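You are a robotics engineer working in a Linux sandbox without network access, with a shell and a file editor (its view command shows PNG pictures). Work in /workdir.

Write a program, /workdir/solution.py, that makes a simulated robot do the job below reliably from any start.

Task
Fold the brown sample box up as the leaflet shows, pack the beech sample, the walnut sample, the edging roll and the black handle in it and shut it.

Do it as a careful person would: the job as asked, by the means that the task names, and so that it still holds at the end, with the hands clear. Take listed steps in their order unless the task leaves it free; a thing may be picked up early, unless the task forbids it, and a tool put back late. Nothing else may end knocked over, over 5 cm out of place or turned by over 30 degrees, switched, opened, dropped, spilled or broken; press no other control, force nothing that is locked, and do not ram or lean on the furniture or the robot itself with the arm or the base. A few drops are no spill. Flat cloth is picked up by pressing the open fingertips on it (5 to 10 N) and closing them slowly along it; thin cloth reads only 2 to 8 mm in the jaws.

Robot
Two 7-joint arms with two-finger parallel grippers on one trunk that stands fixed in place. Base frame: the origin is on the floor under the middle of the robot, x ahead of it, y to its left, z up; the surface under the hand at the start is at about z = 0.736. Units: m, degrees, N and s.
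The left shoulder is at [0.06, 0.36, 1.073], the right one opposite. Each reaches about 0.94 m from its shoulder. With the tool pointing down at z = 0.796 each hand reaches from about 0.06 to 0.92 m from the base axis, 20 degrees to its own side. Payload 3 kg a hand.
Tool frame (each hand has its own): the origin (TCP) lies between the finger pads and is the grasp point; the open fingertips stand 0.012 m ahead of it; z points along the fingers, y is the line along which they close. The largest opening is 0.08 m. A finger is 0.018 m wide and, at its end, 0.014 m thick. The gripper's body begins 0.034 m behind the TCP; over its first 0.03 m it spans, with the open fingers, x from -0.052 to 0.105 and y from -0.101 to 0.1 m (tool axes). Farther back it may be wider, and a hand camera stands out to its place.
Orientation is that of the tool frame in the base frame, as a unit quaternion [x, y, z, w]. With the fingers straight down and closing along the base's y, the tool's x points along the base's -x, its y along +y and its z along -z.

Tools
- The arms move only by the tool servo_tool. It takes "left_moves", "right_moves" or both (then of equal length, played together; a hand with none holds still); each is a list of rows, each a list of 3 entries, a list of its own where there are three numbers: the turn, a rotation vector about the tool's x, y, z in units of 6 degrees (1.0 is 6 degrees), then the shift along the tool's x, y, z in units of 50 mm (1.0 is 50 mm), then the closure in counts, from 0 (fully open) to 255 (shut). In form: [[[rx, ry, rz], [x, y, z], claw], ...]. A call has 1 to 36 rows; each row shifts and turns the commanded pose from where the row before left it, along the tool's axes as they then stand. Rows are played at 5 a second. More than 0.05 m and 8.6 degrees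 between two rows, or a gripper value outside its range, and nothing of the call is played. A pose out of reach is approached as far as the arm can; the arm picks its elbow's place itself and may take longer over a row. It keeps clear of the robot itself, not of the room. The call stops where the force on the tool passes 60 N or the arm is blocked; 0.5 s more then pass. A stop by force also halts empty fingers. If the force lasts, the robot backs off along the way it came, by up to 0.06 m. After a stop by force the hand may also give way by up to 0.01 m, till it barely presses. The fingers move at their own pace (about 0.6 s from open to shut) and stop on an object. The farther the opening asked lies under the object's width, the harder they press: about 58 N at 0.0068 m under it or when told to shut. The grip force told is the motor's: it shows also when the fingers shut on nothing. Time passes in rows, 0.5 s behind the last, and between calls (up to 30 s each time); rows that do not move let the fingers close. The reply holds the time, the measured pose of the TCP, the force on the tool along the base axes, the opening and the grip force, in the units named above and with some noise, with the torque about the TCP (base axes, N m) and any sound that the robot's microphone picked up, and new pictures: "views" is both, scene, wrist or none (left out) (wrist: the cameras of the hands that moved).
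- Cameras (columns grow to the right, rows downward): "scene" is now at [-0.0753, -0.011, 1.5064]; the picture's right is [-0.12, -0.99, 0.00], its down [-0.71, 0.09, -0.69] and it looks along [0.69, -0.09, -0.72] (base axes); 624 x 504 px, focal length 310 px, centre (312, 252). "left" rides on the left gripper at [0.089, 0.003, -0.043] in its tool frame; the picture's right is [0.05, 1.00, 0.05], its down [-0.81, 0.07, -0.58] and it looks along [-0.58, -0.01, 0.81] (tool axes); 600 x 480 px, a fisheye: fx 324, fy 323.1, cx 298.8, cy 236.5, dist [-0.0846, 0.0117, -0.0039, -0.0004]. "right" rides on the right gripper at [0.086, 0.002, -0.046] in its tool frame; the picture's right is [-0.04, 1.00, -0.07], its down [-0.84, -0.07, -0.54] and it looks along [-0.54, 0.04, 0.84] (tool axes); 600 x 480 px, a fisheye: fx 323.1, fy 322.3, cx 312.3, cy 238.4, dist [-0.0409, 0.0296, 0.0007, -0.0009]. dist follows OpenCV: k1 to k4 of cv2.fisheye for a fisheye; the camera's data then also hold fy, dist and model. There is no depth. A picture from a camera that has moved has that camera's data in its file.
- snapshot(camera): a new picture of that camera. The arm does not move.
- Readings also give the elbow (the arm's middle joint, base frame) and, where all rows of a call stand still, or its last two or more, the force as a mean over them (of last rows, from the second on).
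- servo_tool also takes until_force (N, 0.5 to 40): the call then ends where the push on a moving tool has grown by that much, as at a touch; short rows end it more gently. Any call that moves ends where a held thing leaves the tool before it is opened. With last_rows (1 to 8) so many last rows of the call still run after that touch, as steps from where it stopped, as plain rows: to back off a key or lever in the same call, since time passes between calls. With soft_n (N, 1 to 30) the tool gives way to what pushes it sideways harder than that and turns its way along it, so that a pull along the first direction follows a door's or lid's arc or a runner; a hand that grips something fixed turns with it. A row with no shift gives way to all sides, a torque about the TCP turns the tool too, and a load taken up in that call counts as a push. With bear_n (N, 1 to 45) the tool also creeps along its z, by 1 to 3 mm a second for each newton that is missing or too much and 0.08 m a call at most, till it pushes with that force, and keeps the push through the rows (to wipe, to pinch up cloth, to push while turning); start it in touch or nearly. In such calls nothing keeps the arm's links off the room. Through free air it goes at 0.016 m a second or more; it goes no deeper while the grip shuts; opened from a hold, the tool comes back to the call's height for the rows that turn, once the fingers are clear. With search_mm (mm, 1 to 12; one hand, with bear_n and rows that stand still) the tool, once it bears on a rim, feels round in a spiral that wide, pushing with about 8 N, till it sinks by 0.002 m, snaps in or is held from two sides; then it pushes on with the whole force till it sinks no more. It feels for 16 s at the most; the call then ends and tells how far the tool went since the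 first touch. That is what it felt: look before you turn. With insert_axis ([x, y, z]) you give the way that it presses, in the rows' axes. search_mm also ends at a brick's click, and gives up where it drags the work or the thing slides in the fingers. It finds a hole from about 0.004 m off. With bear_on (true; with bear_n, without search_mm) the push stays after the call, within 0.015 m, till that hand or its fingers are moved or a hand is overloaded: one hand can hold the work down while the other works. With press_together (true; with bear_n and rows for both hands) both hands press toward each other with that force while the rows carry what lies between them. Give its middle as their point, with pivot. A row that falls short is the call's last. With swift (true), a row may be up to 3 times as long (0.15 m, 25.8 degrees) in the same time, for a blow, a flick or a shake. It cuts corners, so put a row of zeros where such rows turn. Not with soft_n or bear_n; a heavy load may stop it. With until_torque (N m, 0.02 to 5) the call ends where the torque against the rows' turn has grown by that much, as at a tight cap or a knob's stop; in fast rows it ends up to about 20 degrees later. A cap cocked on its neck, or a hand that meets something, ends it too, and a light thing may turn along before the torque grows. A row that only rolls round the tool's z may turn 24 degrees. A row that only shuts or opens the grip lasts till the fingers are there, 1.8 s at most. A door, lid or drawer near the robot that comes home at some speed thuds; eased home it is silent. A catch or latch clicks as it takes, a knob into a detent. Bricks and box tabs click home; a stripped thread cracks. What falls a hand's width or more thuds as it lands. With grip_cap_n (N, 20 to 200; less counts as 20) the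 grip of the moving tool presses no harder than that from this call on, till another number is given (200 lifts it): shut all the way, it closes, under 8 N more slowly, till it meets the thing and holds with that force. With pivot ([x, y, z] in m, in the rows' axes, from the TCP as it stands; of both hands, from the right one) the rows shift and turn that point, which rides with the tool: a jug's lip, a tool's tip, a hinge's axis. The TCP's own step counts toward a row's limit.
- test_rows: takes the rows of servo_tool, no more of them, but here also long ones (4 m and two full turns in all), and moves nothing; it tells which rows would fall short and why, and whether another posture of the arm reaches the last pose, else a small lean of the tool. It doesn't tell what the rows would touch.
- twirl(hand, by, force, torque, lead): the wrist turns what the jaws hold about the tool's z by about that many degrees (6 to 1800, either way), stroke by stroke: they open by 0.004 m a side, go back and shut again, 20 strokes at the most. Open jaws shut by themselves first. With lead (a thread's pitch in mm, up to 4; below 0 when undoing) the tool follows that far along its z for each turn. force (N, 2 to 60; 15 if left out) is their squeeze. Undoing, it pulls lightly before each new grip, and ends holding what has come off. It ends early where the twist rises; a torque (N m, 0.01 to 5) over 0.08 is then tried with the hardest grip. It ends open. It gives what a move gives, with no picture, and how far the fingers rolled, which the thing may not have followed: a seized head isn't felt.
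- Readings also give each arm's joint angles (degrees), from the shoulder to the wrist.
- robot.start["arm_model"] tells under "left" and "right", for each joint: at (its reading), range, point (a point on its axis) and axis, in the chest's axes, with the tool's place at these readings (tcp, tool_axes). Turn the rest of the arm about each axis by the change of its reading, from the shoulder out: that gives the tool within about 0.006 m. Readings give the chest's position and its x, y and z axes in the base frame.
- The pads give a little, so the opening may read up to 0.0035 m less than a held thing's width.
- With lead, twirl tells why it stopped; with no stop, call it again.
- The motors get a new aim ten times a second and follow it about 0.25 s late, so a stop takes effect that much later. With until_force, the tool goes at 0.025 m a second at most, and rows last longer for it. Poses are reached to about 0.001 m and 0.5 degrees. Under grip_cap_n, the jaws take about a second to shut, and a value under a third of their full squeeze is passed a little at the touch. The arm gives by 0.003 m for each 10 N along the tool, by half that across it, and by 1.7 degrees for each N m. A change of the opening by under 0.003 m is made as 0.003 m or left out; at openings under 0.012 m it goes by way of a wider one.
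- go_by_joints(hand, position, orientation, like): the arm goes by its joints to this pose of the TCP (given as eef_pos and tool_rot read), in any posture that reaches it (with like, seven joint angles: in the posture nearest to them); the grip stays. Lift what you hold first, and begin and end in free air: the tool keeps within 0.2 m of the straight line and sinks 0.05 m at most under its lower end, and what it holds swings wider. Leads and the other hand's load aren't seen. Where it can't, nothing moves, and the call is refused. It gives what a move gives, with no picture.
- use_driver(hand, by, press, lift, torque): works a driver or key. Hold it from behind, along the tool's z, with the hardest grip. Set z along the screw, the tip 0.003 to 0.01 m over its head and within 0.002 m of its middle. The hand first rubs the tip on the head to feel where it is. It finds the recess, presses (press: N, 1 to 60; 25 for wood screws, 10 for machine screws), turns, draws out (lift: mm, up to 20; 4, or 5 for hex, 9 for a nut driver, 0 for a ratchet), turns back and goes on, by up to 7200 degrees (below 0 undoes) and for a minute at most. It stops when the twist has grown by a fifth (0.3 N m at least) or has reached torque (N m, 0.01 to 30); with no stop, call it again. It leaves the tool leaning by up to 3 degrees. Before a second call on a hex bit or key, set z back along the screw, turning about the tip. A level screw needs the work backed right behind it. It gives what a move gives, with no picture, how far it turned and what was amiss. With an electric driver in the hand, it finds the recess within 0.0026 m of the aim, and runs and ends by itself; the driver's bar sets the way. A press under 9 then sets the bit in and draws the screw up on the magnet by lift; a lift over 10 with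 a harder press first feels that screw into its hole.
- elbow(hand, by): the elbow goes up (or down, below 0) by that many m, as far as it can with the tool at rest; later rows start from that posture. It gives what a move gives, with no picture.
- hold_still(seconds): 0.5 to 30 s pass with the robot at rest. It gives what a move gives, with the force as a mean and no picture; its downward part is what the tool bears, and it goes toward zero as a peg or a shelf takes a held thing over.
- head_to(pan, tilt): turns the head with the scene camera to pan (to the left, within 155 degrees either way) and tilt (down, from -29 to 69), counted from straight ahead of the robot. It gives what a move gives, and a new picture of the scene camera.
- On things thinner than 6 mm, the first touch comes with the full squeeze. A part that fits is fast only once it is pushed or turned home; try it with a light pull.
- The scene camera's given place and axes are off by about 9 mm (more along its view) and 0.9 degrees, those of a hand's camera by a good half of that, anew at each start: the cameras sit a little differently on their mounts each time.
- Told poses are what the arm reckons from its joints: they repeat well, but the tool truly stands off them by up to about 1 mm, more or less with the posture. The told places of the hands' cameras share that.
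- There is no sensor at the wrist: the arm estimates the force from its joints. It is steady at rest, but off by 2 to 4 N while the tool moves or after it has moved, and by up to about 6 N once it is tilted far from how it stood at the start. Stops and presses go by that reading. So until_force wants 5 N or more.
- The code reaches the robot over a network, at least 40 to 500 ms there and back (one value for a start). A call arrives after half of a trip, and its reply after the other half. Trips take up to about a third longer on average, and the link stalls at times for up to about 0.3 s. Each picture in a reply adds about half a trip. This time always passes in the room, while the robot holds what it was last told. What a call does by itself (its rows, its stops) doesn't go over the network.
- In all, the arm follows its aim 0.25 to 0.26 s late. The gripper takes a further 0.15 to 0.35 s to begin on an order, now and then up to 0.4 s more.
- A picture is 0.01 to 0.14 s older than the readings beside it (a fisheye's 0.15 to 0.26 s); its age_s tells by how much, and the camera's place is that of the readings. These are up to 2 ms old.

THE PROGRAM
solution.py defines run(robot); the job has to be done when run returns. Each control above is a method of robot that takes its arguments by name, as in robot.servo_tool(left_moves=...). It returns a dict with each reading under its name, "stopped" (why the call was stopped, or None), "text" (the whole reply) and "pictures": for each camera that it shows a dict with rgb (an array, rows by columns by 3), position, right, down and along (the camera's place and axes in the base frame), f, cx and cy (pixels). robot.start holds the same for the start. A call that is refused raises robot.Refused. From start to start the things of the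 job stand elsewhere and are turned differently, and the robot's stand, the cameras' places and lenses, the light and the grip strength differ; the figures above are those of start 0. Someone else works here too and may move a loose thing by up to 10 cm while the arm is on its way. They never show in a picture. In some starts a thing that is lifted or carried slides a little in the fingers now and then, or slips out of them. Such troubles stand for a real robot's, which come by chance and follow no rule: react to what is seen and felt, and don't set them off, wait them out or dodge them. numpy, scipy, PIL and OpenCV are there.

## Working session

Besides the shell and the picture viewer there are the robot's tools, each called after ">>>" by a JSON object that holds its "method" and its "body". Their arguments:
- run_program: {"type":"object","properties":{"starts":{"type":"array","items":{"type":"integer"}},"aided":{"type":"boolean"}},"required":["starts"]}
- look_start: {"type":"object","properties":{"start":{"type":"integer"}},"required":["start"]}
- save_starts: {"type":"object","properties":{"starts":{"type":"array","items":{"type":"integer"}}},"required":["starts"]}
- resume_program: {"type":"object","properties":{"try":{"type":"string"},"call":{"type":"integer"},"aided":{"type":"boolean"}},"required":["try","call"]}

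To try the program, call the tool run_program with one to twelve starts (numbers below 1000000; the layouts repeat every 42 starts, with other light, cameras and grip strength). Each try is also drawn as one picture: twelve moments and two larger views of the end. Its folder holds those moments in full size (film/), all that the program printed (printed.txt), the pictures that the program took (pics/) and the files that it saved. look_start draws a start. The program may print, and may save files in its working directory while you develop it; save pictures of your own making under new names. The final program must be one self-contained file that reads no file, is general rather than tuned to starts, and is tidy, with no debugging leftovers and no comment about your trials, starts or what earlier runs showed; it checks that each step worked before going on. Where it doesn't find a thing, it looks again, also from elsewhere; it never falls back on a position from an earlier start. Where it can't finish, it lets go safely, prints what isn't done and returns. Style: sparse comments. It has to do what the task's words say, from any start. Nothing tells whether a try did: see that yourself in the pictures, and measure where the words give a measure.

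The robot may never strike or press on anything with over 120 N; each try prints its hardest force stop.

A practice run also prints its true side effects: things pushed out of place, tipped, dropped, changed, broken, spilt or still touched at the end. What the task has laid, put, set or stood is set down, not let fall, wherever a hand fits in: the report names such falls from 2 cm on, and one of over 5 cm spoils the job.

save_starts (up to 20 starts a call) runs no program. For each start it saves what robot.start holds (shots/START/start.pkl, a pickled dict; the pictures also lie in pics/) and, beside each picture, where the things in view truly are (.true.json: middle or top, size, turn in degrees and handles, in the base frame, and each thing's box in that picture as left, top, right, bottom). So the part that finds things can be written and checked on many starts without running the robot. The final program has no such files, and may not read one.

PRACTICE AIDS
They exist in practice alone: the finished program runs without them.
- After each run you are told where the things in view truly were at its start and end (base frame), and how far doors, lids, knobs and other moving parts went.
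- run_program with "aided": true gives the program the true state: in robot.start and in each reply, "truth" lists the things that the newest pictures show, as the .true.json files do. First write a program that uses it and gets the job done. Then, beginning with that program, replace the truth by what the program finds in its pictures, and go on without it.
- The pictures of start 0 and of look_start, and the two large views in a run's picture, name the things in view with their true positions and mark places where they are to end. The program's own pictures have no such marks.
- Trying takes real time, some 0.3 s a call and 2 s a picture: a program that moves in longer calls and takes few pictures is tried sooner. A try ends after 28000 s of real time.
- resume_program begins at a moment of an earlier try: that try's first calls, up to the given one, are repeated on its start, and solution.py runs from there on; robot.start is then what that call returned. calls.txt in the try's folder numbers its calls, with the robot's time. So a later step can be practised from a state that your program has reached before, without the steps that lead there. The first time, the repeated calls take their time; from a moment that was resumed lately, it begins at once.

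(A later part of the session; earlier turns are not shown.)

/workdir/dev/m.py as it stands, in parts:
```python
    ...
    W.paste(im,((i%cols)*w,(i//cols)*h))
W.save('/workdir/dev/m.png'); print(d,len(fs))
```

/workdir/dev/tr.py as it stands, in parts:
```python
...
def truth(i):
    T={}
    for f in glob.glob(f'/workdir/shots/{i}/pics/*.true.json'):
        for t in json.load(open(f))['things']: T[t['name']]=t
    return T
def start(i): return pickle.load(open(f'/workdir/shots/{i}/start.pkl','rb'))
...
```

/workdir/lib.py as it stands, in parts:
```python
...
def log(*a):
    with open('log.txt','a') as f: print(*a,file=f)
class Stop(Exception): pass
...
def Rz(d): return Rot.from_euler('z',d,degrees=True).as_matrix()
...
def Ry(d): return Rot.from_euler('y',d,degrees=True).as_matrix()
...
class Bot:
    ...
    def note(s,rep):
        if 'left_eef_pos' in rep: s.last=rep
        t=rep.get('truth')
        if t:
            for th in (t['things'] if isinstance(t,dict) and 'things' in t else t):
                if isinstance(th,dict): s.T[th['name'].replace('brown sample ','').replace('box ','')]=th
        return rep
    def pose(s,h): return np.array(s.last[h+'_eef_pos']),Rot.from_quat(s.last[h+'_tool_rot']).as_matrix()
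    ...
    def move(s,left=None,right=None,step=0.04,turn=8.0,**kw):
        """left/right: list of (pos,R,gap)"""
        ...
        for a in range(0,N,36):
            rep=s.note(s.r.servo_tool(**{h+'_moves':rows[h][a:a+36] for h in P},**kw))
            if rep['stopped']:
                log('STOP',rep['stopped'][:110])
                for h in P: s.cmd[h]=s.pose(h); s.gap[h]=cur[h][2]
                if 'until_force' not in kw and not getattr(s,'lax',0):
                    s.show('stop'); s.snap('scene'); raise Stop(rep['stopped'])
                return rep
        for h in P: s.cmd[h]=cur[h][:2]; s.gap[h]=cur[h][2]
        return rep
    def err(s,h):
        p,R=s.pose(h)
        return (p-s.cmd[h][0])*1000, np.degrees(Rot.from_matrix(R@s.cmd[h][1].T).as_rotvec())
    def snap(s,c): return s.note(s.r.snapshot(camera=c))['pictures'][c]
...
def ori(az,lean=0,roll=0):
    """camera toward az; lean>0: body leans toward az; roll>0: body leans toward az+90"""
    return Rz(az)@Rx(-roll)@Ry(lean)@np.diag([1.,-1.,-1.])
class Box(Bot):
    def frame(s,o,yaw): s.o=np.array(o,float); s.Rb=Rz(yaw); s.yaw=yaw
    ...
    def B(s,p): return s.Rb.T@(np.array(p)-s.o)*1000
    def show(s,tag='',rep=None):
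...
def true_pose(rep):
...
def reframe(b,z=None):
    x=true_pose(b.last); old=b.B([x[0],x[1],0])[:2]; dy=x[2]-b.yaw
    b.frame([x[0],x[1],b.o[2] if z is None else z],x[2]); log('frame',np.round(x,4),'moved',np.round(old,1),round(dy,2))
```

View /workdir/start0/pics/000_scene.png

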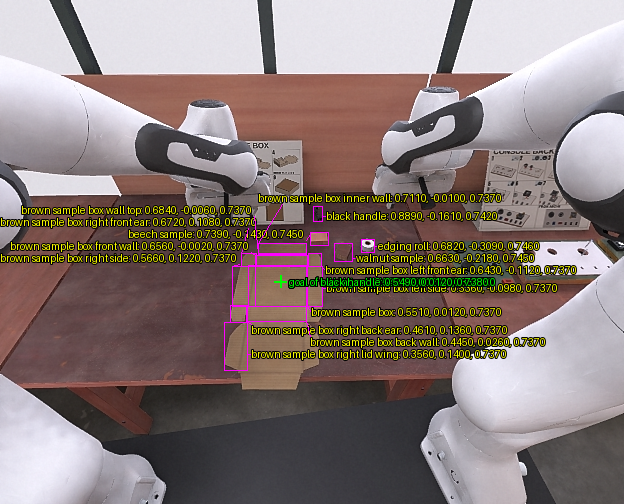

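```bash
cd /workdir; cat dev/tr.py; python3 -c "
import sys; sys.path.insert(0,'dev')
from tr import *
t=truth(0)
for k,v in (t.items() if isinstance(t,dict) else enumerate(t)): print(k,v)
" | cut -c1-420
```

```text
import json,glob,pickle,numpy as np
def truth(i):
    T={}
    for f in glob.glob(f'/workdir/shots/{i}/pics/*.true.json'):
        for t in json.load(open(f))['things']: T[t['name']]=t
    return T
def start(i): return pickle.load(open(f'/workdir/shots/{i}/start.pkl','rb'))
ALL=list(range(46))+[84,85]
brown sample box {'name': 'brown sample box', 'centre': [0.551, 0.012, 0.737], 'size': [0.173, 0.163, 0.003], 'yaw': 82.0, 'tilt': 0, 'foot_top_z': [0.735, 0.738], 'box': [108, 0, 312, 186]}
beech sample {'name': 'beech sample', 'centre': [0.739, -0.143, 0.745], 'size': [0.045, 0.06, 0.019], 'yaw': -3.0, 'tilt': 0, 'foot_top_z': [0.735, 0.754], 'box': [95, 220, 140, 258]}
brown sample box inside {'name': 'brown sample box inside', 'top': [0.549, 0.012, 0.738], 'size': [0.146, 0.126], 'yaw': 82.0}
walnut sample {'name': 'walnut sample', 'centre': [0.663, -0.218, 0.745], 'size': [0.045, 0.06, 0.019], 'yaw': 61.0, 'tilt': 0, 'foot_top_z': [0.735, 0.754], 'box': [52, 162, 86, 218]}
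edging roll {'name': 'edging roll', 'centre': [0.682, -0.309, 0.746], 'size': [0.044, 0.044, 0.021], 'yaw': -154.0, 'tilt': 0, 'foot_top_z': [0.735, 0.756], 'box': [25, 187, 50, 220]}
black handle {'name': 'black handle', 'centre': [0.889, -0.161, 0.742], 'size': [0.013, 0.086, 0.02], 'yaw': 94.0, 'tilt': 90, 'foot_top_z': [0.735, 0.748], 'box': [122, 287, 150, 327]}
brown sample box right side {'name': 'brown sample box right side', 'centre': [0.566, 0.122, 0.737], 'moves': 'turns', 'axis': [0.99, -0.13, 0.0], 'pivot': [0.562, 0.098, 0.737], 'now': 0.0, 'shut_open': [90.0, 0.0], 'box': [280, 29, 370, 185]}
brown sample box right front ear {'name': 'brown sample box right front ear', 'centre': [0.672, 0.108, 0.737], 'handles': [[0.694, 0.1, 0.737]], 'moves': 'turns', 'axis': [-0.13, -0.99, 0.0], 'pivot': [0.643, 0.112, 0.737], 'now': -0.0, 'shut_open': [90.0, 0.0], 'box': [276, 175, 325, 226]}
brown sample box right back ear {'name': 'brown sample box right back ear', 'centre': [0.461, 0.136, 0.737], 'handles': [[0.439, 0.134, 0.737]], 'moves': 'turns', 'axis': [0.13, 0.99, 0.0], 'pivot': [0.488, 0.133, 0.737], 'now': 0.0, 'shut_open': [90.0, 0.0], 'box': [309, -19, 371, 41]}
brown sample box front wall {'name': 'brown sample box front wall', 'centre': [0.656, -0.002, 0.737], 'moves': 'turns', 'axis': [-0.13, -0.99, 0.0], 'pivot': [0.632, 0.001, 0.737], 'now': -0.0, 'shut_open': [90.0, 0.0], 'box': [130, 149, 281, 219]}
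brown sample box wall top {'name': 'brown sample box wall top', 'centre': [0.684, -0.006, 0.737], 'moves': 'turns', 'axis': [-0.13, -0.99, 0.0], 'pivot': [0.68, -0.005, 0.737], 'now': -0.0, 'shut_open': [90.0, 0.0], 'box': [138, 189, 272, 222]}
brown sample box back wall {'name': 'brown sample box back wall', 'centre': [0.445, 0.026, 0.737], 'moves': 'turns', 'axis': [0.13, 0.99, 0.0], 'pivot': [0.47, 0.023, 0.737], 'now': -0.0, 'shut_open': [90.0, 0.0], 'box': [123, -40, 320, 52]}
brown sample box inner wall {'name': 'brown sample box inner wall', 'centre': [0.711, -0.01, 0.737], 'handles': [[0.727, -0.012, 0.737]], 'moves': 'turns', 'axis': [-0.13, -0.99, 0.0], 'pivot': [0.687, -0.006, 0.737], 'now': 0.0, 'shut_open': [90.0, 0.0], 'box': [139, 195, 270, 251]}
brown sample box left side {'name': 'brown sample box left side', 'centre': [0.536, -0.098, 0.737], 'moves': 'turns', 'axis': [-0.99, 0.13, 0.0], 'pivot': [0.539, -0.074, 0.737], 'now': 0.0, 'shut_open': [90.0, 0.0], 'box': [73, 11, 166, 165]}
brown sample box left front ear {'name': 'brown sample box left front ear', 'centre': [0.643, -0.112, 0.737], 'handles': [[0.666, -0.106, 0.737]], 'moves': 'turns', 'axis': [-0.13, -0.99, 0.0], 'pivot': [0.614, -0.109, 0.737], 'now': -0.0, 'shut_open': [90.0, 0.0], 'box': [101, 147, 141, 201]}
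brown sample box right lid wing {'name': 'brown sample box right lid wing', 'centre': [0.356, 0.14, 0.737], 'handles': [[0.346, 0.155, 0.737]], 'moves': 'turns', 'axis': [0.99, -0.13, 0.0], 'pivot': [0.356, 0.121, 0.737], 'now': 0.0, 'shut_open': [90.0, 0.0], 'box': [309, -94, 407, -11]}
```

```bash
cd /workdir; cat > dev/lay.py <<'E'
import sys; sys.path.insert(0,'/workdir/dev'); sys.path.insert(0,'/workdir')
from tr import *
import cv2
from lib import Rz
HALF=[(0,-183.5),(31,-183.5),(31,-186.7),(65,-186.7),(65,-183.5),(81,-183.5),(84.5,-137.4),(124,-136.5),(134.5,-118),(135.7,-78),(135.7,78),(134.5,133.4),(83,134),(110,150),(124,183),(124,262),(82,278),(77,284),(66,326),(0,326)]
OUT=np.array(HALF+[(-x,y) for x,y in HALF[::-1]])/1000
def rect(t):
    s=np.array(t['size'][:2])/2
    if t['name']=='black handle': s=np.array([t['size'][2],t['size'][1]])/2
    return np.array([(-1,-1),(1,-1),(1,1),(-1,1)])*s@Rz(t['yaw'])[:2,:2].T+t['centre'][:2]
if __name__=='__main__':
    S=190; tiles=[]
    for i in range(42):
        T=truth(i); im=np.full((int(0.95*S),int(1.15*S),3),255,np.uint8)
        px=lambda P:np.round(np.stack([(0.65-P[:,1])*S,(1.1-P[:,0])*S],1)).astype(np.int32)
        b=T['brown sample box']
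        cv2.polylines(im,[px(OUT@Rz(90)[:2,:2].T+[0.55,0.1])],True,(200,200,200))
        cv2.fillPoly(im,[px(OUT@Rz(b['yaw'])[:2,:2].T+b['centre'][:2])],(110,160,200))
        for n,t in T.items():
            if n.startswith('brown'): continue
            if 'size' in t and 'centre' in t: cv2.fillPoly(im,[px(rect(t))],(0,0,220) if n in('beech sample','walnut sample','edging roll','black handle') else (160,160,160))
        cv2.putText(im,'%d y%d'%(i,b['yaw']),(2,12),0,0.4,(0,0,0)); cv2.rectangle(im,(0,0),im.shape[1::-1],(0,0,0))
        cv2.line(im,(int(.65*S),170),(int(.65*S),200),(0,0,0))
        tiles.append(im)
    cv2.imwrite('/workdir/dev/a.png',np.vstack([np.hstack(tiles[r*7:r*7+7]) for r in range(6)]))
    print(set(n for i in range(42) for n in truth(i)))
E
python3 dev/lay.py
```

```text
{'aerial coupler', 'brown sample box left back ear', 'brown sample box wall top', 'brown sample box right side', 'walnut sample', 'brown sample box lid', 'brown sample box inner wall', 'brown sample box right lid wing', 'brown sample box left front ear', 'brown sample box lid flap', 'large grommet cover', 'brown sample box left lid wing', 'brown sample box inside', 'brown sample box back wall', 'edging roll', 'brown sample box', 'brown sample box right back ear', 'large grommet', 'brown sample box front wall', 'brown sample box left side', 'black handle', 'beech sample', 'leaflet', 'brown sample box right front ear'}
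```

View /workdir/dev/a.png

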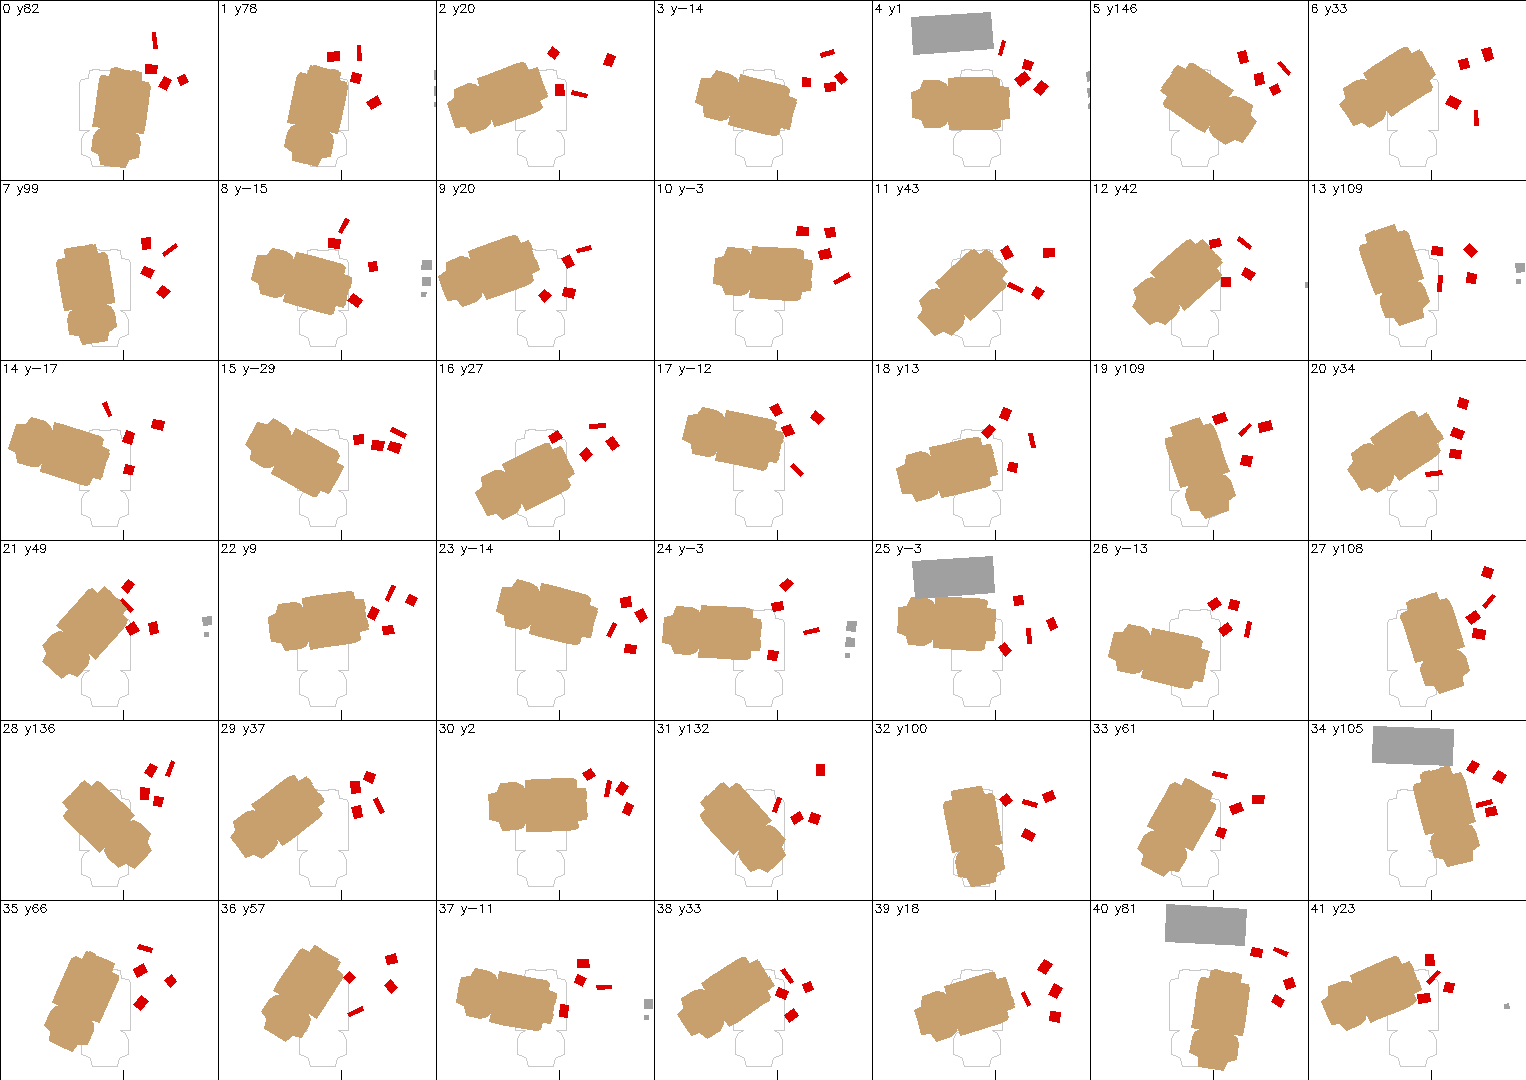

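```bash
cd /workdir; mkdir -p dev/ck; cat >> lib.py <<'E'
import glob,os
class Counted:
    def __init__(s,r): s._r=r; s.n=0; s.start=r.start; s.Refused=r.Refused
    def __getattr__(s,k):
        f=getattr(s._r,k)
        def g(*a,**kw):
            s.n+=1; return f(*a,**kw)
        return g
def ckkey(rep): return '%.3f_%.3f_%.3f_%.3f'%(*rep['left_eef_pos'][:2],*rep['right_eef_pos'][:2])
def checkpoint(b,name):
    b.note(b.r.hold_still(seconds=0.5))
    d={k:v for k,v in b.__dict__.items() if k not in('r','last')}
    pickle.dump((d,b.r.n,np.r_[b.last['left_eef_pos'],b.last['right_eef_pos'],b.last['time_s']/1000]),open('/workdir/dev/ck/%s_%s.pkl'%(os.path.basename(os.getcwd()),name),'wb')); log('CHECKPOINT',name,os.path.basename(os.getcwd()),'call',b.r.n)
def begin(robot):
    b=Box(Counted(robot)); st=robot.start
    if st['time_s']>1:
        key=np.r_[st['left_eef_pos'],st['right_eef_pos'],st['time_s']/1000]
        c=[(pickle.load(open(f,'rb')),f) for f in glob.glob('/workdir/dev/ck/*.pkl')]
        (d,n,k),f=min(c,key=lambda x:np.linalg.norm(x[0][2]-key)); b.__dict__.update(d); b.r.n=n; log('resumed',os.path.basename(f))
    else:
        x=true_pose(st); b.frame([x[0],x[1],b.T['box']['foot_top_z'][0]+0.001],x[2]); log('box',np.round(x,3))
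    return b
E
cat > steps.py <<'E'
from lib import *
H={1:'left',-1:'right'}
def out(s): return 0 if s>0 else 180
def tipz(b,h,at):
    p,R=b.pose(h); return b.B(p+R@np.array(at)/1000)[2]
def hold_base(b,h,xy,R,at=(0,0,12),gap=30,deep=10):
    W=b.W
    b.move(**{h:[W([*xy,100],R,gap,at),W([*xy,12],R,gap,at)]})
    b.move(**{h:[W([*xy,0],R,gap,at)]},step=0.004)
    z=tipz(b,h,at); b.o[2]+=(z-3)/1000
    b.move(**{h:[W([*xy,3-deep],R,gap,at)]},step=0.004); b.show('hold %.1f'%z)
def raise_side(b,s,y,az,top=133):
    h=H[s]; W=b.W
    e=-s*(1 if az==90 else -1); at=(0,e*14,12); RR=lambda r:Ry(s*r)@ori(az)
    b.move(**{h:[W([s*146,y,100],RR(0),0,at),W([s*146,y,8],RR(0),0,at)]})
    b.move(**{h:[W([s*146,y,-2],RR(0),0,at)]},step=0.004); z=tipz(b,h,at); b.show('table %.1f'%z)
    r=49.2-4
    b.move(**{h:[W([s*143,y,z],RR(0),0,at),W([s*(86.5+r),y,z-0.2],RR(0),0,at)]},step=0.003); b.show('pre')
    b.move(**{h:[W([s*(86.5+r*np.cos(t)+4*np.sin(t)),y,z+r*np.sin(t)-t*2],RR(np.degrees(t)*0.3),0,at) for t in np.radians(np.arange(6,61,6))]}); b.show('lift')
    P=lambda a,r:[s*(86.5+r*np.cos(np.radians(a))+1.5*np.sin(np.radians(a))),y,1.5+r*np.sin(np.radians(a))-1.5*np.cos(np.radians(a))]
    b.move(**{h:[W(P(65,42),RR(22),0,at),W(P(80,38),RR(26),0,at),W(P(95,38),RR(30),0,at)]},step=0.006); b.show('95')
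    b.move(**{h:[W(P(110,38),RR(30),0,at),W(P(122,38),RR(30),0,at),W(P(top,38),RR(30),0,at)]},step=0.006); b.show('top')
    b.note(b.r.hold_still(seconds=7))
    b.move(**{h:[W(P(110,40),RR(30),0,at),W(P(90,40),RR(30),0,at),W([s*110,y,40],RR(25),0,at)]},step=0.01)
    b.move(**{h:[W([s*120,y,80],RR(10),0,at)]}); b.show('rest')
def pinch_side(b,s,y,az,lean=0,z=30):
    h=H[s]; W=b.W; R=ori(az,lean)
    b.move(**{h:[W([s*92,y,80],R,50),W([s*92,y,z],R,50)]},step=0.02)
    b.move(**{h:[W([s*86.5,y,z],R,25)]})
    b.move(**{h:[W([s*86.5,y,z],R,0)]},grip_cap_n=30); b.show('pinch')
def carry(b,h,xy,yaw):
    p,R=b.cmd[h]; pl,Rl=b.Rb.T@(p-b.o),b.Rb.T@R; o0,y0=b.o.copy(),b.yaw; o1=np.r_[xy,o0[2]]
    n=int(max(abs(yaw-y0)/4,np.linalg.norm(o1-o0)/0.015))+1
    b.move(**{h:[(o0+(o1-o0)*min(1,1.5*t)+Rz(y0+(yaw-y0)*t)@pl+[0,0,0.001],Rz(y0+(yaw-y0)*t)@Rl) for t in np.arange(1,n+1)/n]})
    b.frame(o1,yaw); b.show('carried')
def rel(b,h,d,gap=None,**kw):
    p,R=b.cmd[h]; return b.move(**{h:[(p+b.Rb@np.array(d)/1000,R,None if gap is None else gap/1000)]},**kw)
def turn_to(b,h,p,az):
    R=b.cmd[h][1]; mid={'left':110,'right':250}[h]; wrap=lambda a:(a-mid+180)%360-180+mid
    a0=wrap(np.degrees(np.arctan2(R[1,0],R[0,0]))); a1=wrap(az); p0=b.cmd[h][0]
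    b.move(**{h:[(p0+(np.array(p)-p0)*t,ori(a0+(a1-a0)*t)) for t in (1/3,2/3,1)]})
def first_side(b):
    W=b.W
    az=90 if b.yaw>75 else 270
    ah=(90-b.yaw)*0.6
    turn_to(b,'left',W([30,30,180],ori(0))[0],b.yaw+ah)
    hold_base(b,'left',(20,30),ori(ah,15),(7,0,12))
    turn_to(b,'right',W([-165,-50,150],ori(0))[0],b.yaw+az)
    raise_side(b,-1,-50,az)
    rel(b,'left',(0,0,100)); turn_to(b,'left',[0.45,0.45,b.o[2]+0.2],180)
    reframe(b)
    pinch_side(b,-1,-30,az)
    carry(b,'right',(0.55,0.10),90)
    rel(b,'right',(0,0,0),40); rel(b,'right',(0,0,70)); b.snap('scene'); b.note(b.r.hold_still(seconds=0.5)); reframe(b)
def second_side(b):
    W=b.W
    turn_to(b,'right',W([-25,-25,120],ori(0))[0],b.yaw+180)
    hold_base(b,'right',(-25,-25),ori(180),deep=12)
    raise_side(b,1,50,90)
    rel(b,'left',(100,0,50)); rel(b,'right',(0,0,100)); reframe(b)
E
cat > solution.py <<'E'
import sys
sys.path.insert(0,'/workdir')
from steps import *
def run(robot):
    b=begin(robot)
    try:
        first_side(b); checkpoint(b,'s1')
        second_side(b); checkpoint(b,'s2'); b.snap('scene')
    except Stop: pass
E
```

```text
(no output)
```

>>> {"method": "run_program", "body": {"starts": [7,24], "aided": true}}

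```text
start 7: the program ran to its end; ended at 85 s after 42 calls; force stops 0; side effects: none; picture: runs/018_start7/film.png
truly, at the start (base frame, m): brown sample box middle [0.569, 0.203, 0.751], turned 99.0 degrees; beech sample middle [0.769, -0.117, 0.759], turned -88.0 degrees; brown sample box inside top [0.567, 0.203, 0.752], turned 99.0 degrees; walnut sample middle [0.618, -0.124, 0.759], turned -23.0 degrees; edging roll middle [0.514, -0.207, 0.759], turned 138.0 degrees; black handle middle [0.734, -0.243, 0.756], turned 36.0 degrees; brown sample box right front ear middle [0.657, 0.33, 0.751], turned to -0.0 degrees (shut 90.0, open 0.0); brown sample box right side middle [0.551, 0.313, 0.751], turned to 0.0 degrees (shut 90.0, open 0.0); brown sample box front wall middle [0.674, 0.22, 0.751], turned to -0.0 degrees (shut 90.0, open 0.0); brown sample box wall top middle [0.701, 0.225, 0.751], turned to -0.0 degrees (shut 90.0, open 0.0); brown sample box inner wall middle [0.728, 0.229, 0.751], turned to 0.0 degrees (shut 90.0, open 0.0); brown sample box right back ear middle [0.446, 0.296, 0.751], turned to 0.0 degrees (shut 90.0, open 0.0); brown sample box back wall middle [0.464, 0.186, 0.751], turned to -0.0 degrees (shut 90.0, open 0.0); brown sample box left front ear middle [0.693, 0.111, 0.751], turned to -0.0 degrees (shut 90.0, open 0.0); brown sample box left side middle [0.587, 0.093, 0.751], turned to 0.0 degrees (shut 90.0, open 0.0); brown sample box left back ear middle [0.482, 0.077, 0.751], turned to 0.0 degrees (shut 90.0, open 0.0)
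truly, at the end (base frame, m): brown sample box middle [0.551, 0.101, 0.751], turned 90.0 degrees; beech sample middle [0.769, -0.117, 0.759], turned -88.0 degrees; brown sample box inside top [0.549, 0.101, 0.753], turned 90.0 degrees; walnut sample middle [0.618, -0.124, 0.759], turned -23.0 degrees; edging roll middle [0.514, -0.207, 0.759], turned 138.0 degrees; black handle middle [0.734, -0.243, 0.756], turned 36.0 degrees; brown sample box left side middle [0.551, 0.009, 0.775], turned to 75.8 degrees (shut 90.0, open 0.0); brown sample box left front ear middle [0.659, 0.009, 0.775], turned to 0.0 degrees (shut 90.0, open 0.0); brown sample box front wall middle [0.657, 0.101, 0.751], turned to 0.0 degrees (shut 90.0, open 0.0); brown sample box right side middle [0.551, 0.194, 0.775], turned to 76.0 degrees (shut 90.0, open 0.0); brown sample box wall top middle [0.685, 0.101, 0.751], turned to 0.0 degrees (shut 90.0, open 0.0); brown sample box right front ear middle [0.659, 0.194, 0.775], turned to 0.0 degrees (shut 90.0, open 0.0); brown sample box left back ear middle [0.445, 0.009, 0.775], turned to 0.0 degrees (shut 90.0, open 0.0); brown sample box back wall middle [0.445, 0.101, 0.751], turned to -0.0 degrees (shut 90.0, open 0.0); brown sample box inner wall middle [0.713, 0.101, 0.751], turned to 0.0 degrees (shut 90.0, open 0.0); brown sample box right back ear middle [0.445, 0.194, 0.775], turned to 0.0 degrees (shut 90.0, open 0.0)
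truly, parts that move: brown sample box right front ear turns from 90 (shut) to 0 (open) degrees: -0 at the start, -0 to -0 on the way, 0 at the end; brown sample box right side turns from 90 (shut) to 0 (open) degrees: 0 at the start, 0 to 129.8 on the way, 76 at the end; brown sample box front wall turns from 90 (shut) to 0 (open) degrees: -0 at the start, -0 to -0 on the way, 0 at the end; brown sample box wall top turns from 90 (shut) to 0 (open) degrees: -0 at the start, -0 to -0 on the way, 0 at the end; brown sample box inner wall turns from 90 (shut) to 0 (open) degrees: 0 at the start, 0 to 0 on the way, 0 at the end; brown sample box right back ear turns from 90 (shut) to 0 (open) degrees: 0 at the start, 0 to 0 on the way, 0 at the end; brown sample box back wall turns from 90 (shut) to 0 (open) degrees: -0 at the start, -0 to -0 on the way, -0 at the end; brown sample box left front ear turns from 90 (shut) to 0 (open) degrees: -0 at the start, -0 to -0 on the way, 0 at the end

start 24: the program ran to its end; ended at 115 s after 44 calls; force stops 0; side effects: none; picture: runs/018_start24/film.png
truly, at the start (base frame, m): brown sample box middle [0.614, 0.277, 0.74], turned -3.0 degrees; beech sample middle [0.753, 0.001, 0.747], turned -169.0 degrees; brown sample box inside top [0.614, 0.279, 0.742], turned -3.0 degrees; walnut sample middle [0.867, -0.045, 0.747], turned -135.0 degrees; edging roll middle [0.494, 0.027, 0.748], turned 172.0 degrees; black handle middle [0.623, -0.176, 0.745], turned 14.0 degrees; large grommet middle [0.649, -0.387, 0.753], turned -94.0 degrees; brown sample box left side middle [0.503, 0.283, 0.74], turned to 0.0 degrees (shut 90.0, open 0.0); brown sample box left back ear middle [0.509, 0.389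, 0.74], turned to 0.0 degrees (shut 90.0, open 0.0); large grommet cover middle [0.565, -0.381, 0.756], turned -94.0 degrees; brown sample box back wall middle [0.62, 0.383, 0.74], turned to -0.0 degrees (shut 90.0, open 0.0); brown sample box left front ear middle [0.497, 0.176, 0.74], turned to -0.0 degrees (shut 90.0, open 0.0); aerial coupler middle [0.496, -0.365, 0.757], turned -94.0 degrees; brown sample box front wall middle [0.608, 0.171, 0.74], turned to -0.0 degrees (shut 90.0, open 0.0); brown sample box left lid wing middle [0.525, 0.493, 0.74], turned to 0.0 degrees (shut 90.0, open 0.0); brown sample box wall top middle [0.607, 0.143, 0.74], turned to -0.0 degrees (shut 90.0, open 0.0)
truly, at the end (base frame, m): brown sample box middle [0.616, 0.277, 0.74], turned -3.0 degrees; beech sample middle [0.753, 0.001, 0.747], turned -169.0 degrees; brown sample box inside top [0.616, 0.279, 0.742], turned -3.0 degrees; walnut sample middle [0.867, -0.045, 0.747], turned -135.0 degrees; edging roll middle [0.494, 0.027, 0.748], turned 172.0 degrees; black handle middle [0.623, -0.176, 0.745], turned 14.0 degrees; leaflet middle [0.956, 0.332, 0.871], turned -92.0 degrees; brown sample box right side middle [0.727, 0.271, 0.74], turned to 0.0 degrees (shut 90.0, open 0.0); brown sample box right back ear middle [0.733, 0.376, 0.74], turned to 0.0 degrees (shut 90.0, open 0.0); brown sample box right front ear middle [0.721, 0.163, 0.74], turned to 0.0 degrees (shut 90.0, open 0.0); brown sample box front wall middle [0.61, 0.171, 0.74], turned to 0.0 degrees (shut 90.0, open 0.0); brown sample box wall top middle [0.608, 0.143, 0.74], turned to -0.0 degrees (shut 90.0, open 0.0); brown sample box right lid wing middle [0.729, 0.481, 0.74], turned to 0.0 degrees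 (shut 90.0, open 0.0); brown sample box left front ear middle [0.499, 0.177, 0.74], turned to 0.0 degrees (shut 90.0, open 0.0); brown sample box back wall middle [0.623, 0.383, 0.74], turned to -0.0 degrees (shut 90.0, open 0.0); brown sample box inner wall middle [0.606, 0.116, 0.74], turned to -0.0 degrees (shut 90.0, open 0.0)
truly, parts that move: brown sample box left side turns from 90 (shut) to 0 (open) degrees: 0 at the start, 0 to 0 on the way, 0 at the end; brown sample box left back ear turns from 90 (shut) to 0 (open) degrees: 0 at the start, 0 to 0 on the way, 0 at the end; brown sample box back wall turns from 90 (shut) to 0 (open) degrees: -0 at the start, -0 to -0 on the way, -0 at the end; brown sample box left front ear turns from 90 (shut) to 0 (open) degrees: -0 at the start, -0 to -0 on the way, 0 at the end; brown sample box front wall turns from 90 (shut) to 0 (open) degrees: -0 at the start, -0 to -0 on the way, 0 at the end; brown sample box left lid wing turns from 90 (shut) to 0 (open) degrees: 0 at the start, 0 to 0 on the way, 0 at the end; brown sample box wall top turns from 90 (shut) to 0 (open) degrees: -0 at the start, -0 to -0 on the way, -0 at the end; brown sample box right side turns from 90 (shut) to 0 (open) degrees: 0 at the start, 0 to 0 on the way, 0 at the end
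```

```bash
cd /workdir; dev/p 2
```

```text
== /workdir/runs/018_start7
box [ 0.569  0.203 99.223]
hold 2.6 t=7 | box [0 0 1] y-0 t0 | l e[-0.4 0.9 9.7] F[ 2. 4.4 24.3] g29.8 | r e[-0.1 0.5 0.3] F[ 0.7 0.6 -0.1] g80.0
table -0.6 t=14 | box [0 0 1] y-0 t0 | l e[-0.4 0.7 9.7] F[ 2.1 4.6 26.5] g29.8 | r e[0.4 0.8 1.4] F[-0.2 3.9 4.1] g0.0
pre t=16 | box [0 0 1] y-0 t0 | l e[-0.4 0.7 9.7] F[ 2.1 4.8 26.4] g29.8 | r e[-2.7 -0.1 0.3] F[-6.7 0.9 3. ] g0.0
lift t=18 Ls=50.7 | box [0 0 1] y-0 t0 | l e[-0.3 0.5 9.7] F[ 2.3 4.1 24.2] g29.8 | r e[-3.2 -0.3 1.5] F[-7.8 2.2 4.8] g0.0
95 t=20 Ls=91.4 | box [0 0 1] y-0 t0 | l e[-0.3 0.4 9.7] F[ 3. 4.2 24. ] g29.8 | r e[-0.7 -0.2 1. ] F[-3.1 -1. 1.4] g0.0
top t=22 Ls=128.8 | box [0 0 1] y-0 t0 | l e[-0.3 0.4 9.7] F[ 2.2 4.2 24.5] g29.8 | r e[ 0.2 -0.4 2.4] F[-2.2 -1.7 6. ] g0.0
rest t=33 Ls=75.8 | box [0 0 1] y-0 t0 | l e[-0.4 0.1 9.9] F[ 2.1 3.9 24.7] g29.8 | r e[ 0. 0.2 -0.2] F[ 0.7 0.3 -0.3] g0.0
frame [ 0.5692  0.2034 99.4152] moved [ 0.2 -0.4] 0.19
pinch t=44 Ls=89.9 | box [ 0 -1 1] y-0 t0 | l e[0. 0.8 0.6] F[ 0.3 0.9 -0.2] g29.8 | r e[ 0.5 -0.5 0.7] F[-1.3 0.4 3. ] g2.8
carried t=46 Ls=89.4 | box [1 0 1] y0 t0 | l e[-0. 0.5 0.4] F[ 0.5 0.2 -1. ] g29.8 | r e[ 0. 0.2 -0.1] F[ 0.2 -0.7 -0.1] g2.8
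frame [ 0.5504  0.1009 89.98  ] moved [ 0.9 -0.4] -0.02
CHECKPOINT s1 018_start7 call 25
hold 2.6 t=58 Ls=75.8 | box [0 0 2] y0 t0 | l e[-0.2 1. 0.8] F[1.1 0.5 0. ] g29.8 | r e[ 0.9 0.1 11.8] F[-7.2 9.2 22.6] g31.9
table 0.1 t=62 Ls=75.8 | box [ 0 -1 2] y0 t0 | l e[-0.4 0.5 2.1] F[ 0.6 -1. 3.8] g0.0 | r e[ 1. -0.1 11.8] F[-6.9 8.6 22.3] g31.9
pre t=64 Ls=75.8 | box [ 0 -1 2] y0 t0 | l e[2.8 1.2 1.3] F[ 9. 1.8 -0.4] g0.0 | r e[ 1. -0.1 11.8] F[-7. 8.8 22.8] g31.9
lift t=66 Rs=51.2 Ls=75.8 | box [ 0 -1 2] y0 t0 | l e[3. 0.8 2.6] F[ 7. -0.4 2.7] g0.0 | r e[ 1. -0.2 11.8] F[-7.2 8.5 23. ] g31.9
95 t=68 Rs=92.0 Ls=75.8 | box [ 0 -1 2] y0 t0 | l e[ 1.1 -0.1 1.7] F[5.4 0.5 1.8] g0.0 | r e[ 1. -0.3 11.8] F[-7.2 8.3 23. ] g31.9
top t=70 Rs=129.3 Ls=75.8 | box [ 0 -1 2] y0 t0 | l e[ 0.8 -0.3 2.5] F[ 2.3 -1.7 4.2] g0.0 | r e[ 1. -0.4 11.8] F[-6.5 8.1 22.6] g31.9
rest t=81 Rs=76.0 Ls=75.8 | box [ 0 -1 2] y0 t0 | l e[0.9 1.1 1.3] F[ 0.4 -1.4 -1.8] g0.0 | r e[ 1.3 -0.6 11.6] F[-4.8 6.5 21.1] g31.9
frame [ 0.551   0.1011 89.9798] moved [ 0.2 -0.6] -0.0
CHECKPOINT s2 018_start7 call 41
== /workdir/runs/018_start24
box [ 0.614  0.277 -3.202]
hold 2.2 t=9 | box [2 0 1] y0 t0 | l e[1.2 0.7 9.8] F[-7.1 0. 25.7] g30.1 | r e[-0.5 -0.3 0.4] F[-0.4 -0. -0.4] g80.0
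table 154.1 t=15 | box [2 0 1] y0 t0 | l e[1.6 0.8 9.8] F[-5.4 -0. 25.4] g30.1 | r e[ 10.2 -29.4 156.1] F[-1. 0.2 -0.5] g0.0
pre t=28 | box [3 0 1] y0 t0 | l e[2.3 0.6 9.7] F[-3.8 -0. 24.5] g30.1 | r e[ 12.3 -31. 153.6] F[-1.3 0.4 -0.2] g0.0
lift t=31 | box [3 0 1] y0 t0 | l e[2.4 0.6 9.7] F[-3.8 0.1 24.7] g30.1 | r e[ 12.2 -33.1 153.4] F[-2.5 1.2 0. ] g0.0
95 t=34 | box [3 0 1] y0 t0 | l e[2.4 0.6 9.7] F[-3.7 -0. 25. ] g30.1 | r e[-12.6 -33.3 263.1] F[-1.6 0. 0. ] g0.0
top t=34 | box [3 0 1] y0 t0 | l e[2.5 0.6 9.7] F[-3.5 0. 24.6] g30.1 | r e[-35.5 -33.3 272.6] F[-1.6 0.1 0. ] g0.0
rest t=46 | box [3 0 1] y0 t0 | l e[2.6 0.7 9.7] F[-2.9 0.3 24.2] g30.1 | r e[-24.1 -28.3 282.1] F[-0.7 -0. -0.6] g0.0
frame [ 0.6162  0.2772 -3.4231] moved [1.8 0.5] -0.22
pinch t=57 | box [0 0 1] y0 t0 | l e[-0.2 0.2 -0.4] F[-0.6 -0.6 1.3] g30.1 | r e[-31.4 -32.4 273.4] F[-0.7 2.4 -0.7] g0.0
carried t=63 | box [177 -66 1] y-93 t0 | l e[ 0.1 0.3 -0.3] F[-0.6 -0.4 1.8] g30.1 | r e[-34.6 58.4 261.7] F[ 1.2 1. -1.5] g0.0
frame [ 0.6162  0.2772 -3.4231] moved [177.2 -66.2] -93.42
CHECKPOINT s1 018_start24 call 26
hold 258.4 t=84 | box [ 0 0 -255] y0 t0 | l e[-0.2 0.2 -0.4] F[-0.6 0.5 0.1] g30.1 | r e[-20.4 -86.4 136.1] F[-0.1 1.4 -1.3] g29.9
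table -2.3 t=90 | box [ 0 0 -255] y0 t0 | l e[-0.5 0.4 -0.3] F[-0.2 0.1 1.3] g0.0 | r e[-20.9 -86.5 136.4] F[-0.5 0.5 -0.6] g29.9
pre t=92 | box [ 0 0 -255] y0 t0 | l e[0.4 0.7 0.2] F[ 0.5 -0.1 -0.6] g0.0 | r e[-20.8 -86.4 136.3] F[-0.3 0.6 -0.6] g29.9
lift t=95 | box [ 0 0 -255] y0 t0 | l e[-0.3 0.2 0.7] F[-0. 0.1 1.3] g0.0 | r e[-20.9 -86.4 136.3] F[-0.8 0.5 -1.1] g29.9
95 t=97 | box [ 0 0 -255] y0 t0 | l e[-0.5 0.3 0.9] F[-0.9 -0.7 1.3] g0.0 | r e[-20.8 -86.5 136.2] F[-1.1 0.9 -2.2] g29.9
top t=99 | box [ 0 0 -255] y0 t0 | l e[-0.4 0.5 0.7] F[ 0.9 -0.1 1.7] g0.0 | r e[-20.8 -86.1 136.5] F[-0.7 0.9 -2.3] g29.9
rest t=112 | box [ 0 0 -255] y0 t0 | l e[-1.6 1.3 0.7] F[-0.1 0.6 2.9] g0.0 | r e[-21. -86.1 136.3] F[-1.7 1.1 -0.6] g29.9
frame [ 0.6162  0.2773 -3.5113] moved [0.  0.1] -0.09
CHECKPOINT s2 018_start24 call 43
```

```bash
cd /workdir; ls runs/018_start24; head -8 runs/018_start24/calls.txt | cut -c1-400; python3 -c "
import sys; sys.path.insert(0,'dev')
from tr import *
s=start(24); print([k for k in s]); print(s['arm_model']['right']); 
for i in range(0,42,3):
    s=start(i); print(i,s['left_eef_pos'],s['left_joint angles'],s['right_eef_pos'],s['right_joint angles'])
"
```

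```text
calls.txt
film
film.png
log.txt
pics
printed.txt
solution.py
1 4.5 s servo_tool
2 6.3 s servo_tool
3 7.6 s servo_tool
4 8.7 s servo_tool
5 12.6 s servo_tool
6 14.2 s servo_tool
7 15.3 s servo_tool
8 23.4 s servo_tool
['stopped', 'text', 'time_s', 'left_eef_pos', 'left_tool_rot', 'left_force', 'left_wrist_torque', 'left_finger_gap', 'left_finger_force', 'left_joint angles', 'left_elbow', 'right_eef_pos', 'right_tool_rot', 'right_force', 'right_wrist_torque', 'right_finger_gap', 'right_finger_force', 'right_joint angles', 'right_elbow', 'chest position', 'chest axes', 'head pan, tilt', 'pictures', 'arm_model']
{'at': [9.51, 18.03, 4.65, 108.09, -1.85, 53.92, 15.03], 'range': [[-164.0, 164.0], [-99.0, 99.0], [-164.0, 164.0], [6.0, 174.0], [-164.0, 164.0], [-33.0, 179.0], [-209.0, 119.0]], 'point': [[0.06, -0.36, 0.0], [0.06, -0.36, 0.0], [0.1564, -0.3438, 0.3005], [0.2325, -0.3243, 0.275], [0.5799, -0.2339, 0.1157], [0.5799, -0.2339, 0.1157], [0.665, -0.2112, 0.0088]], 'axis': [[0.0, 0.0, 1.0], [-0.1653, 0.9862, 0.0], [0.3052, 0.0511, 0.9509], [-0.2408, 0.9702, 0.0251], [0.781, 0.2091, -0.5885], [-0.2593, 0.9658, -0.001], [0.0008, -0.0009, -1.0]], 'slides': [False, False, False, False, False, False, False], 'tcp': [0.665, -0.2113, -0.0912], 'tool_axes': [[-1.0, -0.0001, -0.0008], [-0.0001, 1.0, -0.0009], [0.0008, -0.0009, -1.0]]}
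0 [0.5836, 0.1083, 1.0026] [20.3, 9.7, 5.6, 116.7, -1.3, 53.5, 26.4] [0.5654, -0.3529, 1.0149] [0.8, -3.3, 0.0, 131.3, 0.0, 51.9, 0.8]
3 [0.5927, 0.1687, 1.0457] [14.1, 4.6, 5.7, 116.7, -0.5, 58.7, 20.1] [0.5546, -0.2901, 1.0407] [4.9, -6.3, 3.0, 130.7, 0.6, 55.3, 7.7]
6 [0.6368, 0.1831, 1.0621] [11.5, 10.0, 5.9, 107.1, -1.1, 63.0, 17.8] [0.5054, -0.226, 1.0214] [10.1, -10.6, 6.5, 138.3, 1.5, 52.3, 15.6]
9 [0.6203, 0.2917, 1.0466] [4.3, 4.2, 2.8, 117.0, -0.2, 58.8, 7.1] [0.5289, -0.1019, 1.0307] [24.8, 0.4, 4.1, 124.3, 0.0, 55.4, 28.8]
12 [0.4696, 0.2302, 1.0079] [9.8, -15.6, 7.7, 145.6, 2.6, 49.9, 15.5] [0.5322, -0.2749, 1.0056] [5.9, -6.8, 4.3, 136.8, 0.8, 49.9, 9.9]
15 [0.5362, 0.1025, 1.0519] [21.7, 0.0, 6.7, 121.4, 0.0, 58.5, 28.4] [0.4544, -0.2667, 1.0066] [6.6, -19.9, 6.7, 149.9, 3.0, 49.9, 11.0]
18 [0.5028, 0.1817, 0.9846] [16.3, -5.2, 5.7, 138.5, 0.7, 46.6, 21.4] [0.6322, -0.2881, 1.0722] [4.9, 4.9, 2.3, 112.2, -0.2, 62.9, 7.4]
21 [0.6004, 0.2268, 0.9999] [9.7, 6.1, 4.2, 121.9, -0.6, 52.1, 14.3] [0.5807, -0.2589, 1.008] [6.3, 1.2, 4.7, 126.9, -0.1, 51.9, 11.1]
24 [0.5349, 0.3147, 1.0253] [1.4, -8.9, 4.0, 135.9, 0.7, 53.0, 4.9] [0.6651, -0.2114, 0.9819] [9.5, 18.0, 4.7, 108.1, -1.9, 53.9, 15.0]
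27 [0.6396, 0.1221, 1.0565] [17.8, 14.3, 5.0, 101.9, -1.4, 63.9, 23.3] [0.5374, -0.4381, 1.0498] [-9.8, -9.5, 0.5, 132.8, 0.1, 56.6, -9.4]
30 [0.5838, 0.1637, 0.9931] [17.6, 7.0, 3.0, 121.8, -0.5, 51.2, 20.9] [0.441, -0.2765, 1.0065] [6.4, -22.8, 6.0, 152.5, 3.0, 50.1, 10.1]
33 [0.5359, 0.2, 1.0254] [13.3, -4.7, 5.2, 131.2, 0.6, 53.5, 18.2] [0.6669, -0.2054, 1.0242] [10.2, 15.8, 4.5, 104.7, -1.4, 59.5, 15.3]
36 [0.5428, 0.224, 0.9932] [10.6, -2.1, 5.1, 133.4, 0.2, 48.7, 15.6] [0.6436, -0.2549, 1.0684] [5.4, 7.9, 5.1, 109.0, -0.8, 63.2, 10.7]
39 [0.4072, 0.0527, 1.0762] [31.7, -14.8, 9.3, 133.9, 2.8, 60.7, 39.4] [0.4512, -0.2779, 1.0719] [5.7, -26.1, 5.8, 145.0, 2.9, 61.0, 9.4]
```

View /workdir/runs/018_start24/film.png

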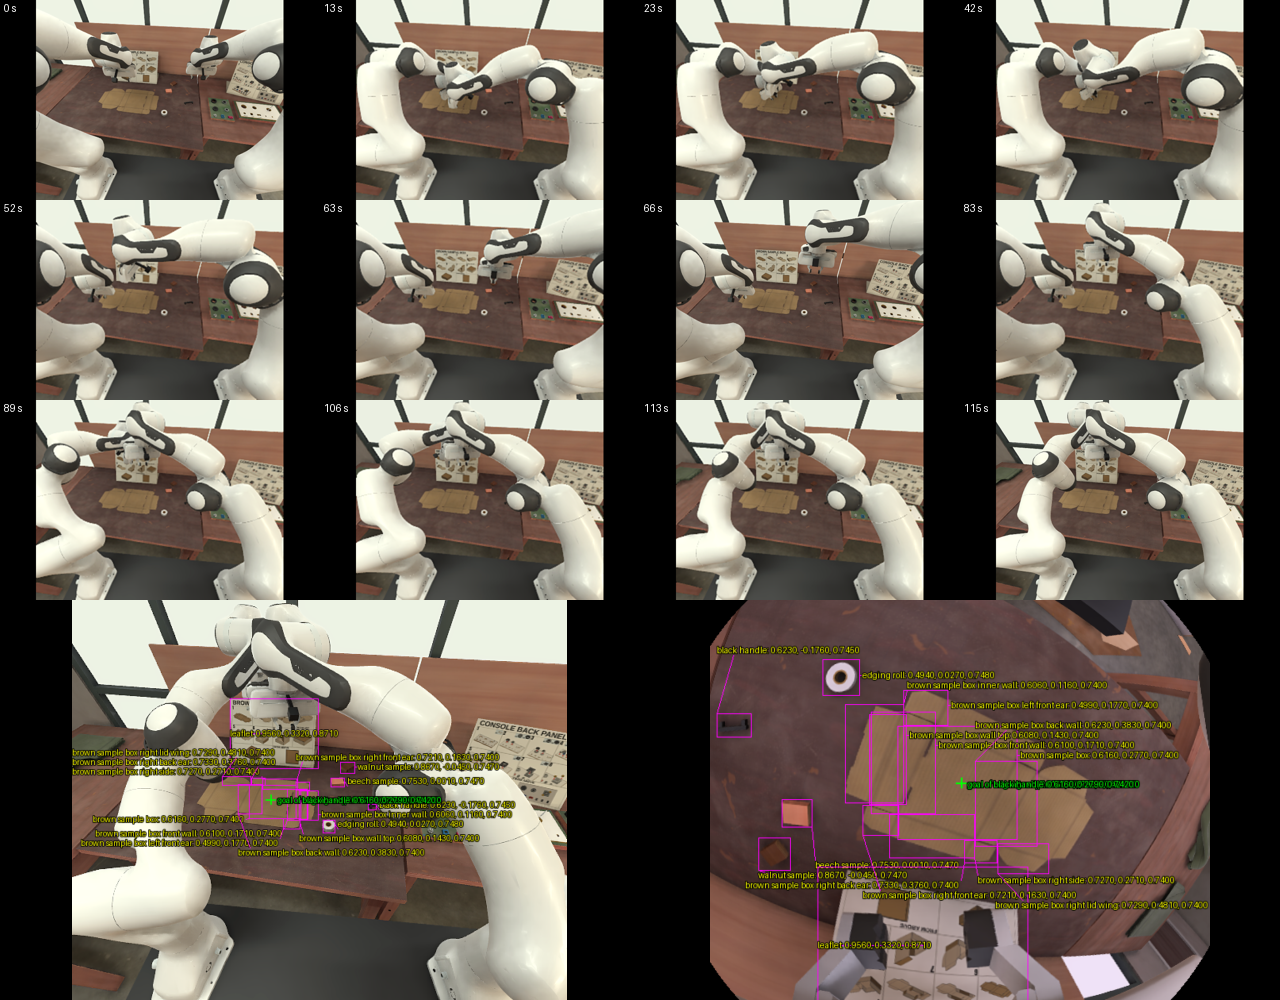

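```bash
cd /workdir; python3 - <<'E'
s=open('lib.py').read()
s=s.replace("""        for h in P: s.cmd[h]=cur[h][:2]; s.gap[h]=cur[h][2]
        return rep""","""        for h in P: s.cmd[h]=cur[h][:2]; s.gap[h]=cur[h][2]
        for h in P:
            if np.linalg.norm(s.err(h)[0])>18 or np.linalg.norm(s.err(h)[1])>6:
                log('SHORT',h,s.err(h),rep['text'][:260]); s.show('short'); s.snap('scene'); raise Stop('short')
        return rep""")
s=s.replace("""        if 'left_eef_pos' in rep: s.last=rep
""","""        if 'left_eef_pos' in rep: s.last=rep
        for l in rep.get('text','').split('\\n'):
            if 'click' in l or 'thud' in l or 'sound' in l or 'heard' in l: log('  HEARD',l[:150])
""")
open('lib.py','w').write(s)
E
cat >> steps.py <<'E'
def cs(a): return np.cos(np.radians(a)),np.sin(np.radians(a))
def fold_ear(b,s,e,top=150,a=76,dwell=7):
    h=H[s]; W=b.W; ca,sa=cs(a)
    u=np.array([s*ca,0,sa]); n=np.array([-s*sa,0,ca]); Y=np.array([0,e,0.]); R=Ry(s*(90-a))@ori(90)
    def P(E,r=38,up=27,off=0):
        c,sn=cs(E); return np.array([s*86.5,e*78.2,1.5])+u*up+r*(Y*c+n*sn)+(1.5+off+7*abs(c)+9*abs(sn))*(Y*sn-n*c)
    g=70; at=(0,s*(-(g/2+7)),12)
    b.move(**{h:[W(P(0,up=85,off=12),R,g,at),W(P(0,off=12),R,g,at)]},step=0.02)
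    b.move(**{h:[W(P(E),R,g,at) for E in np.arange(0,91,15)]}); b.show('e90')
    b.move(**{h:[W(P(E),R,g,at) for E in np.linspace(100,top,6)]}); b.show('etop')
    b.note(b.r.hold_still(seconds=dwell))
    b.move(**{h:[W(P(E),R,g,at) for E in np.linspace(top,60,6)]+[W(P(60,up=85),R,g,at)]}); b.show('erest')
def release(b,h,up=55):
    rel(b,h,(0,0,0),50); rel(b,h,(0,0,up))
def ears(b):
    W=b.W
    rel(b,'right',(-100,0,0)); turn_to(b,'right',W([-150,-100,120],ori(0))[0],b.yaw+90)
    pinch_side(b,1,45,90); fold_ear(b,-1,-1)
    pinch_side(b,-1,-45,90); release(b,'left'); fold_ear(b,1,1)
    release(b,'right')
    b.move(left=[W([160,100,90],ori(90)),W([160,-45,90],ori(90))],right=[W([-160,-45,90],ori(90)),W([-160,100,90],ori(90))]); reframe(b)
    pinch_side(b,1,-45,90); fold_ear(b,-1,1,160)
    pinch_side(b,-1,45,90); release(b,'left'); fold_ear(b,1,-1,160)
E
cat > solution.py <<'E'
import sys
sys.path.insert(0,'/workdir')
from steps import *
def run(robot):
    b=begin(robot)
    try:
        b.snap('scene'); ears(b); checkpoint(b,'ears'); b.snap('scene'); b.snap('left')
    except Stop: pass
E
```

```text
(no output)
```

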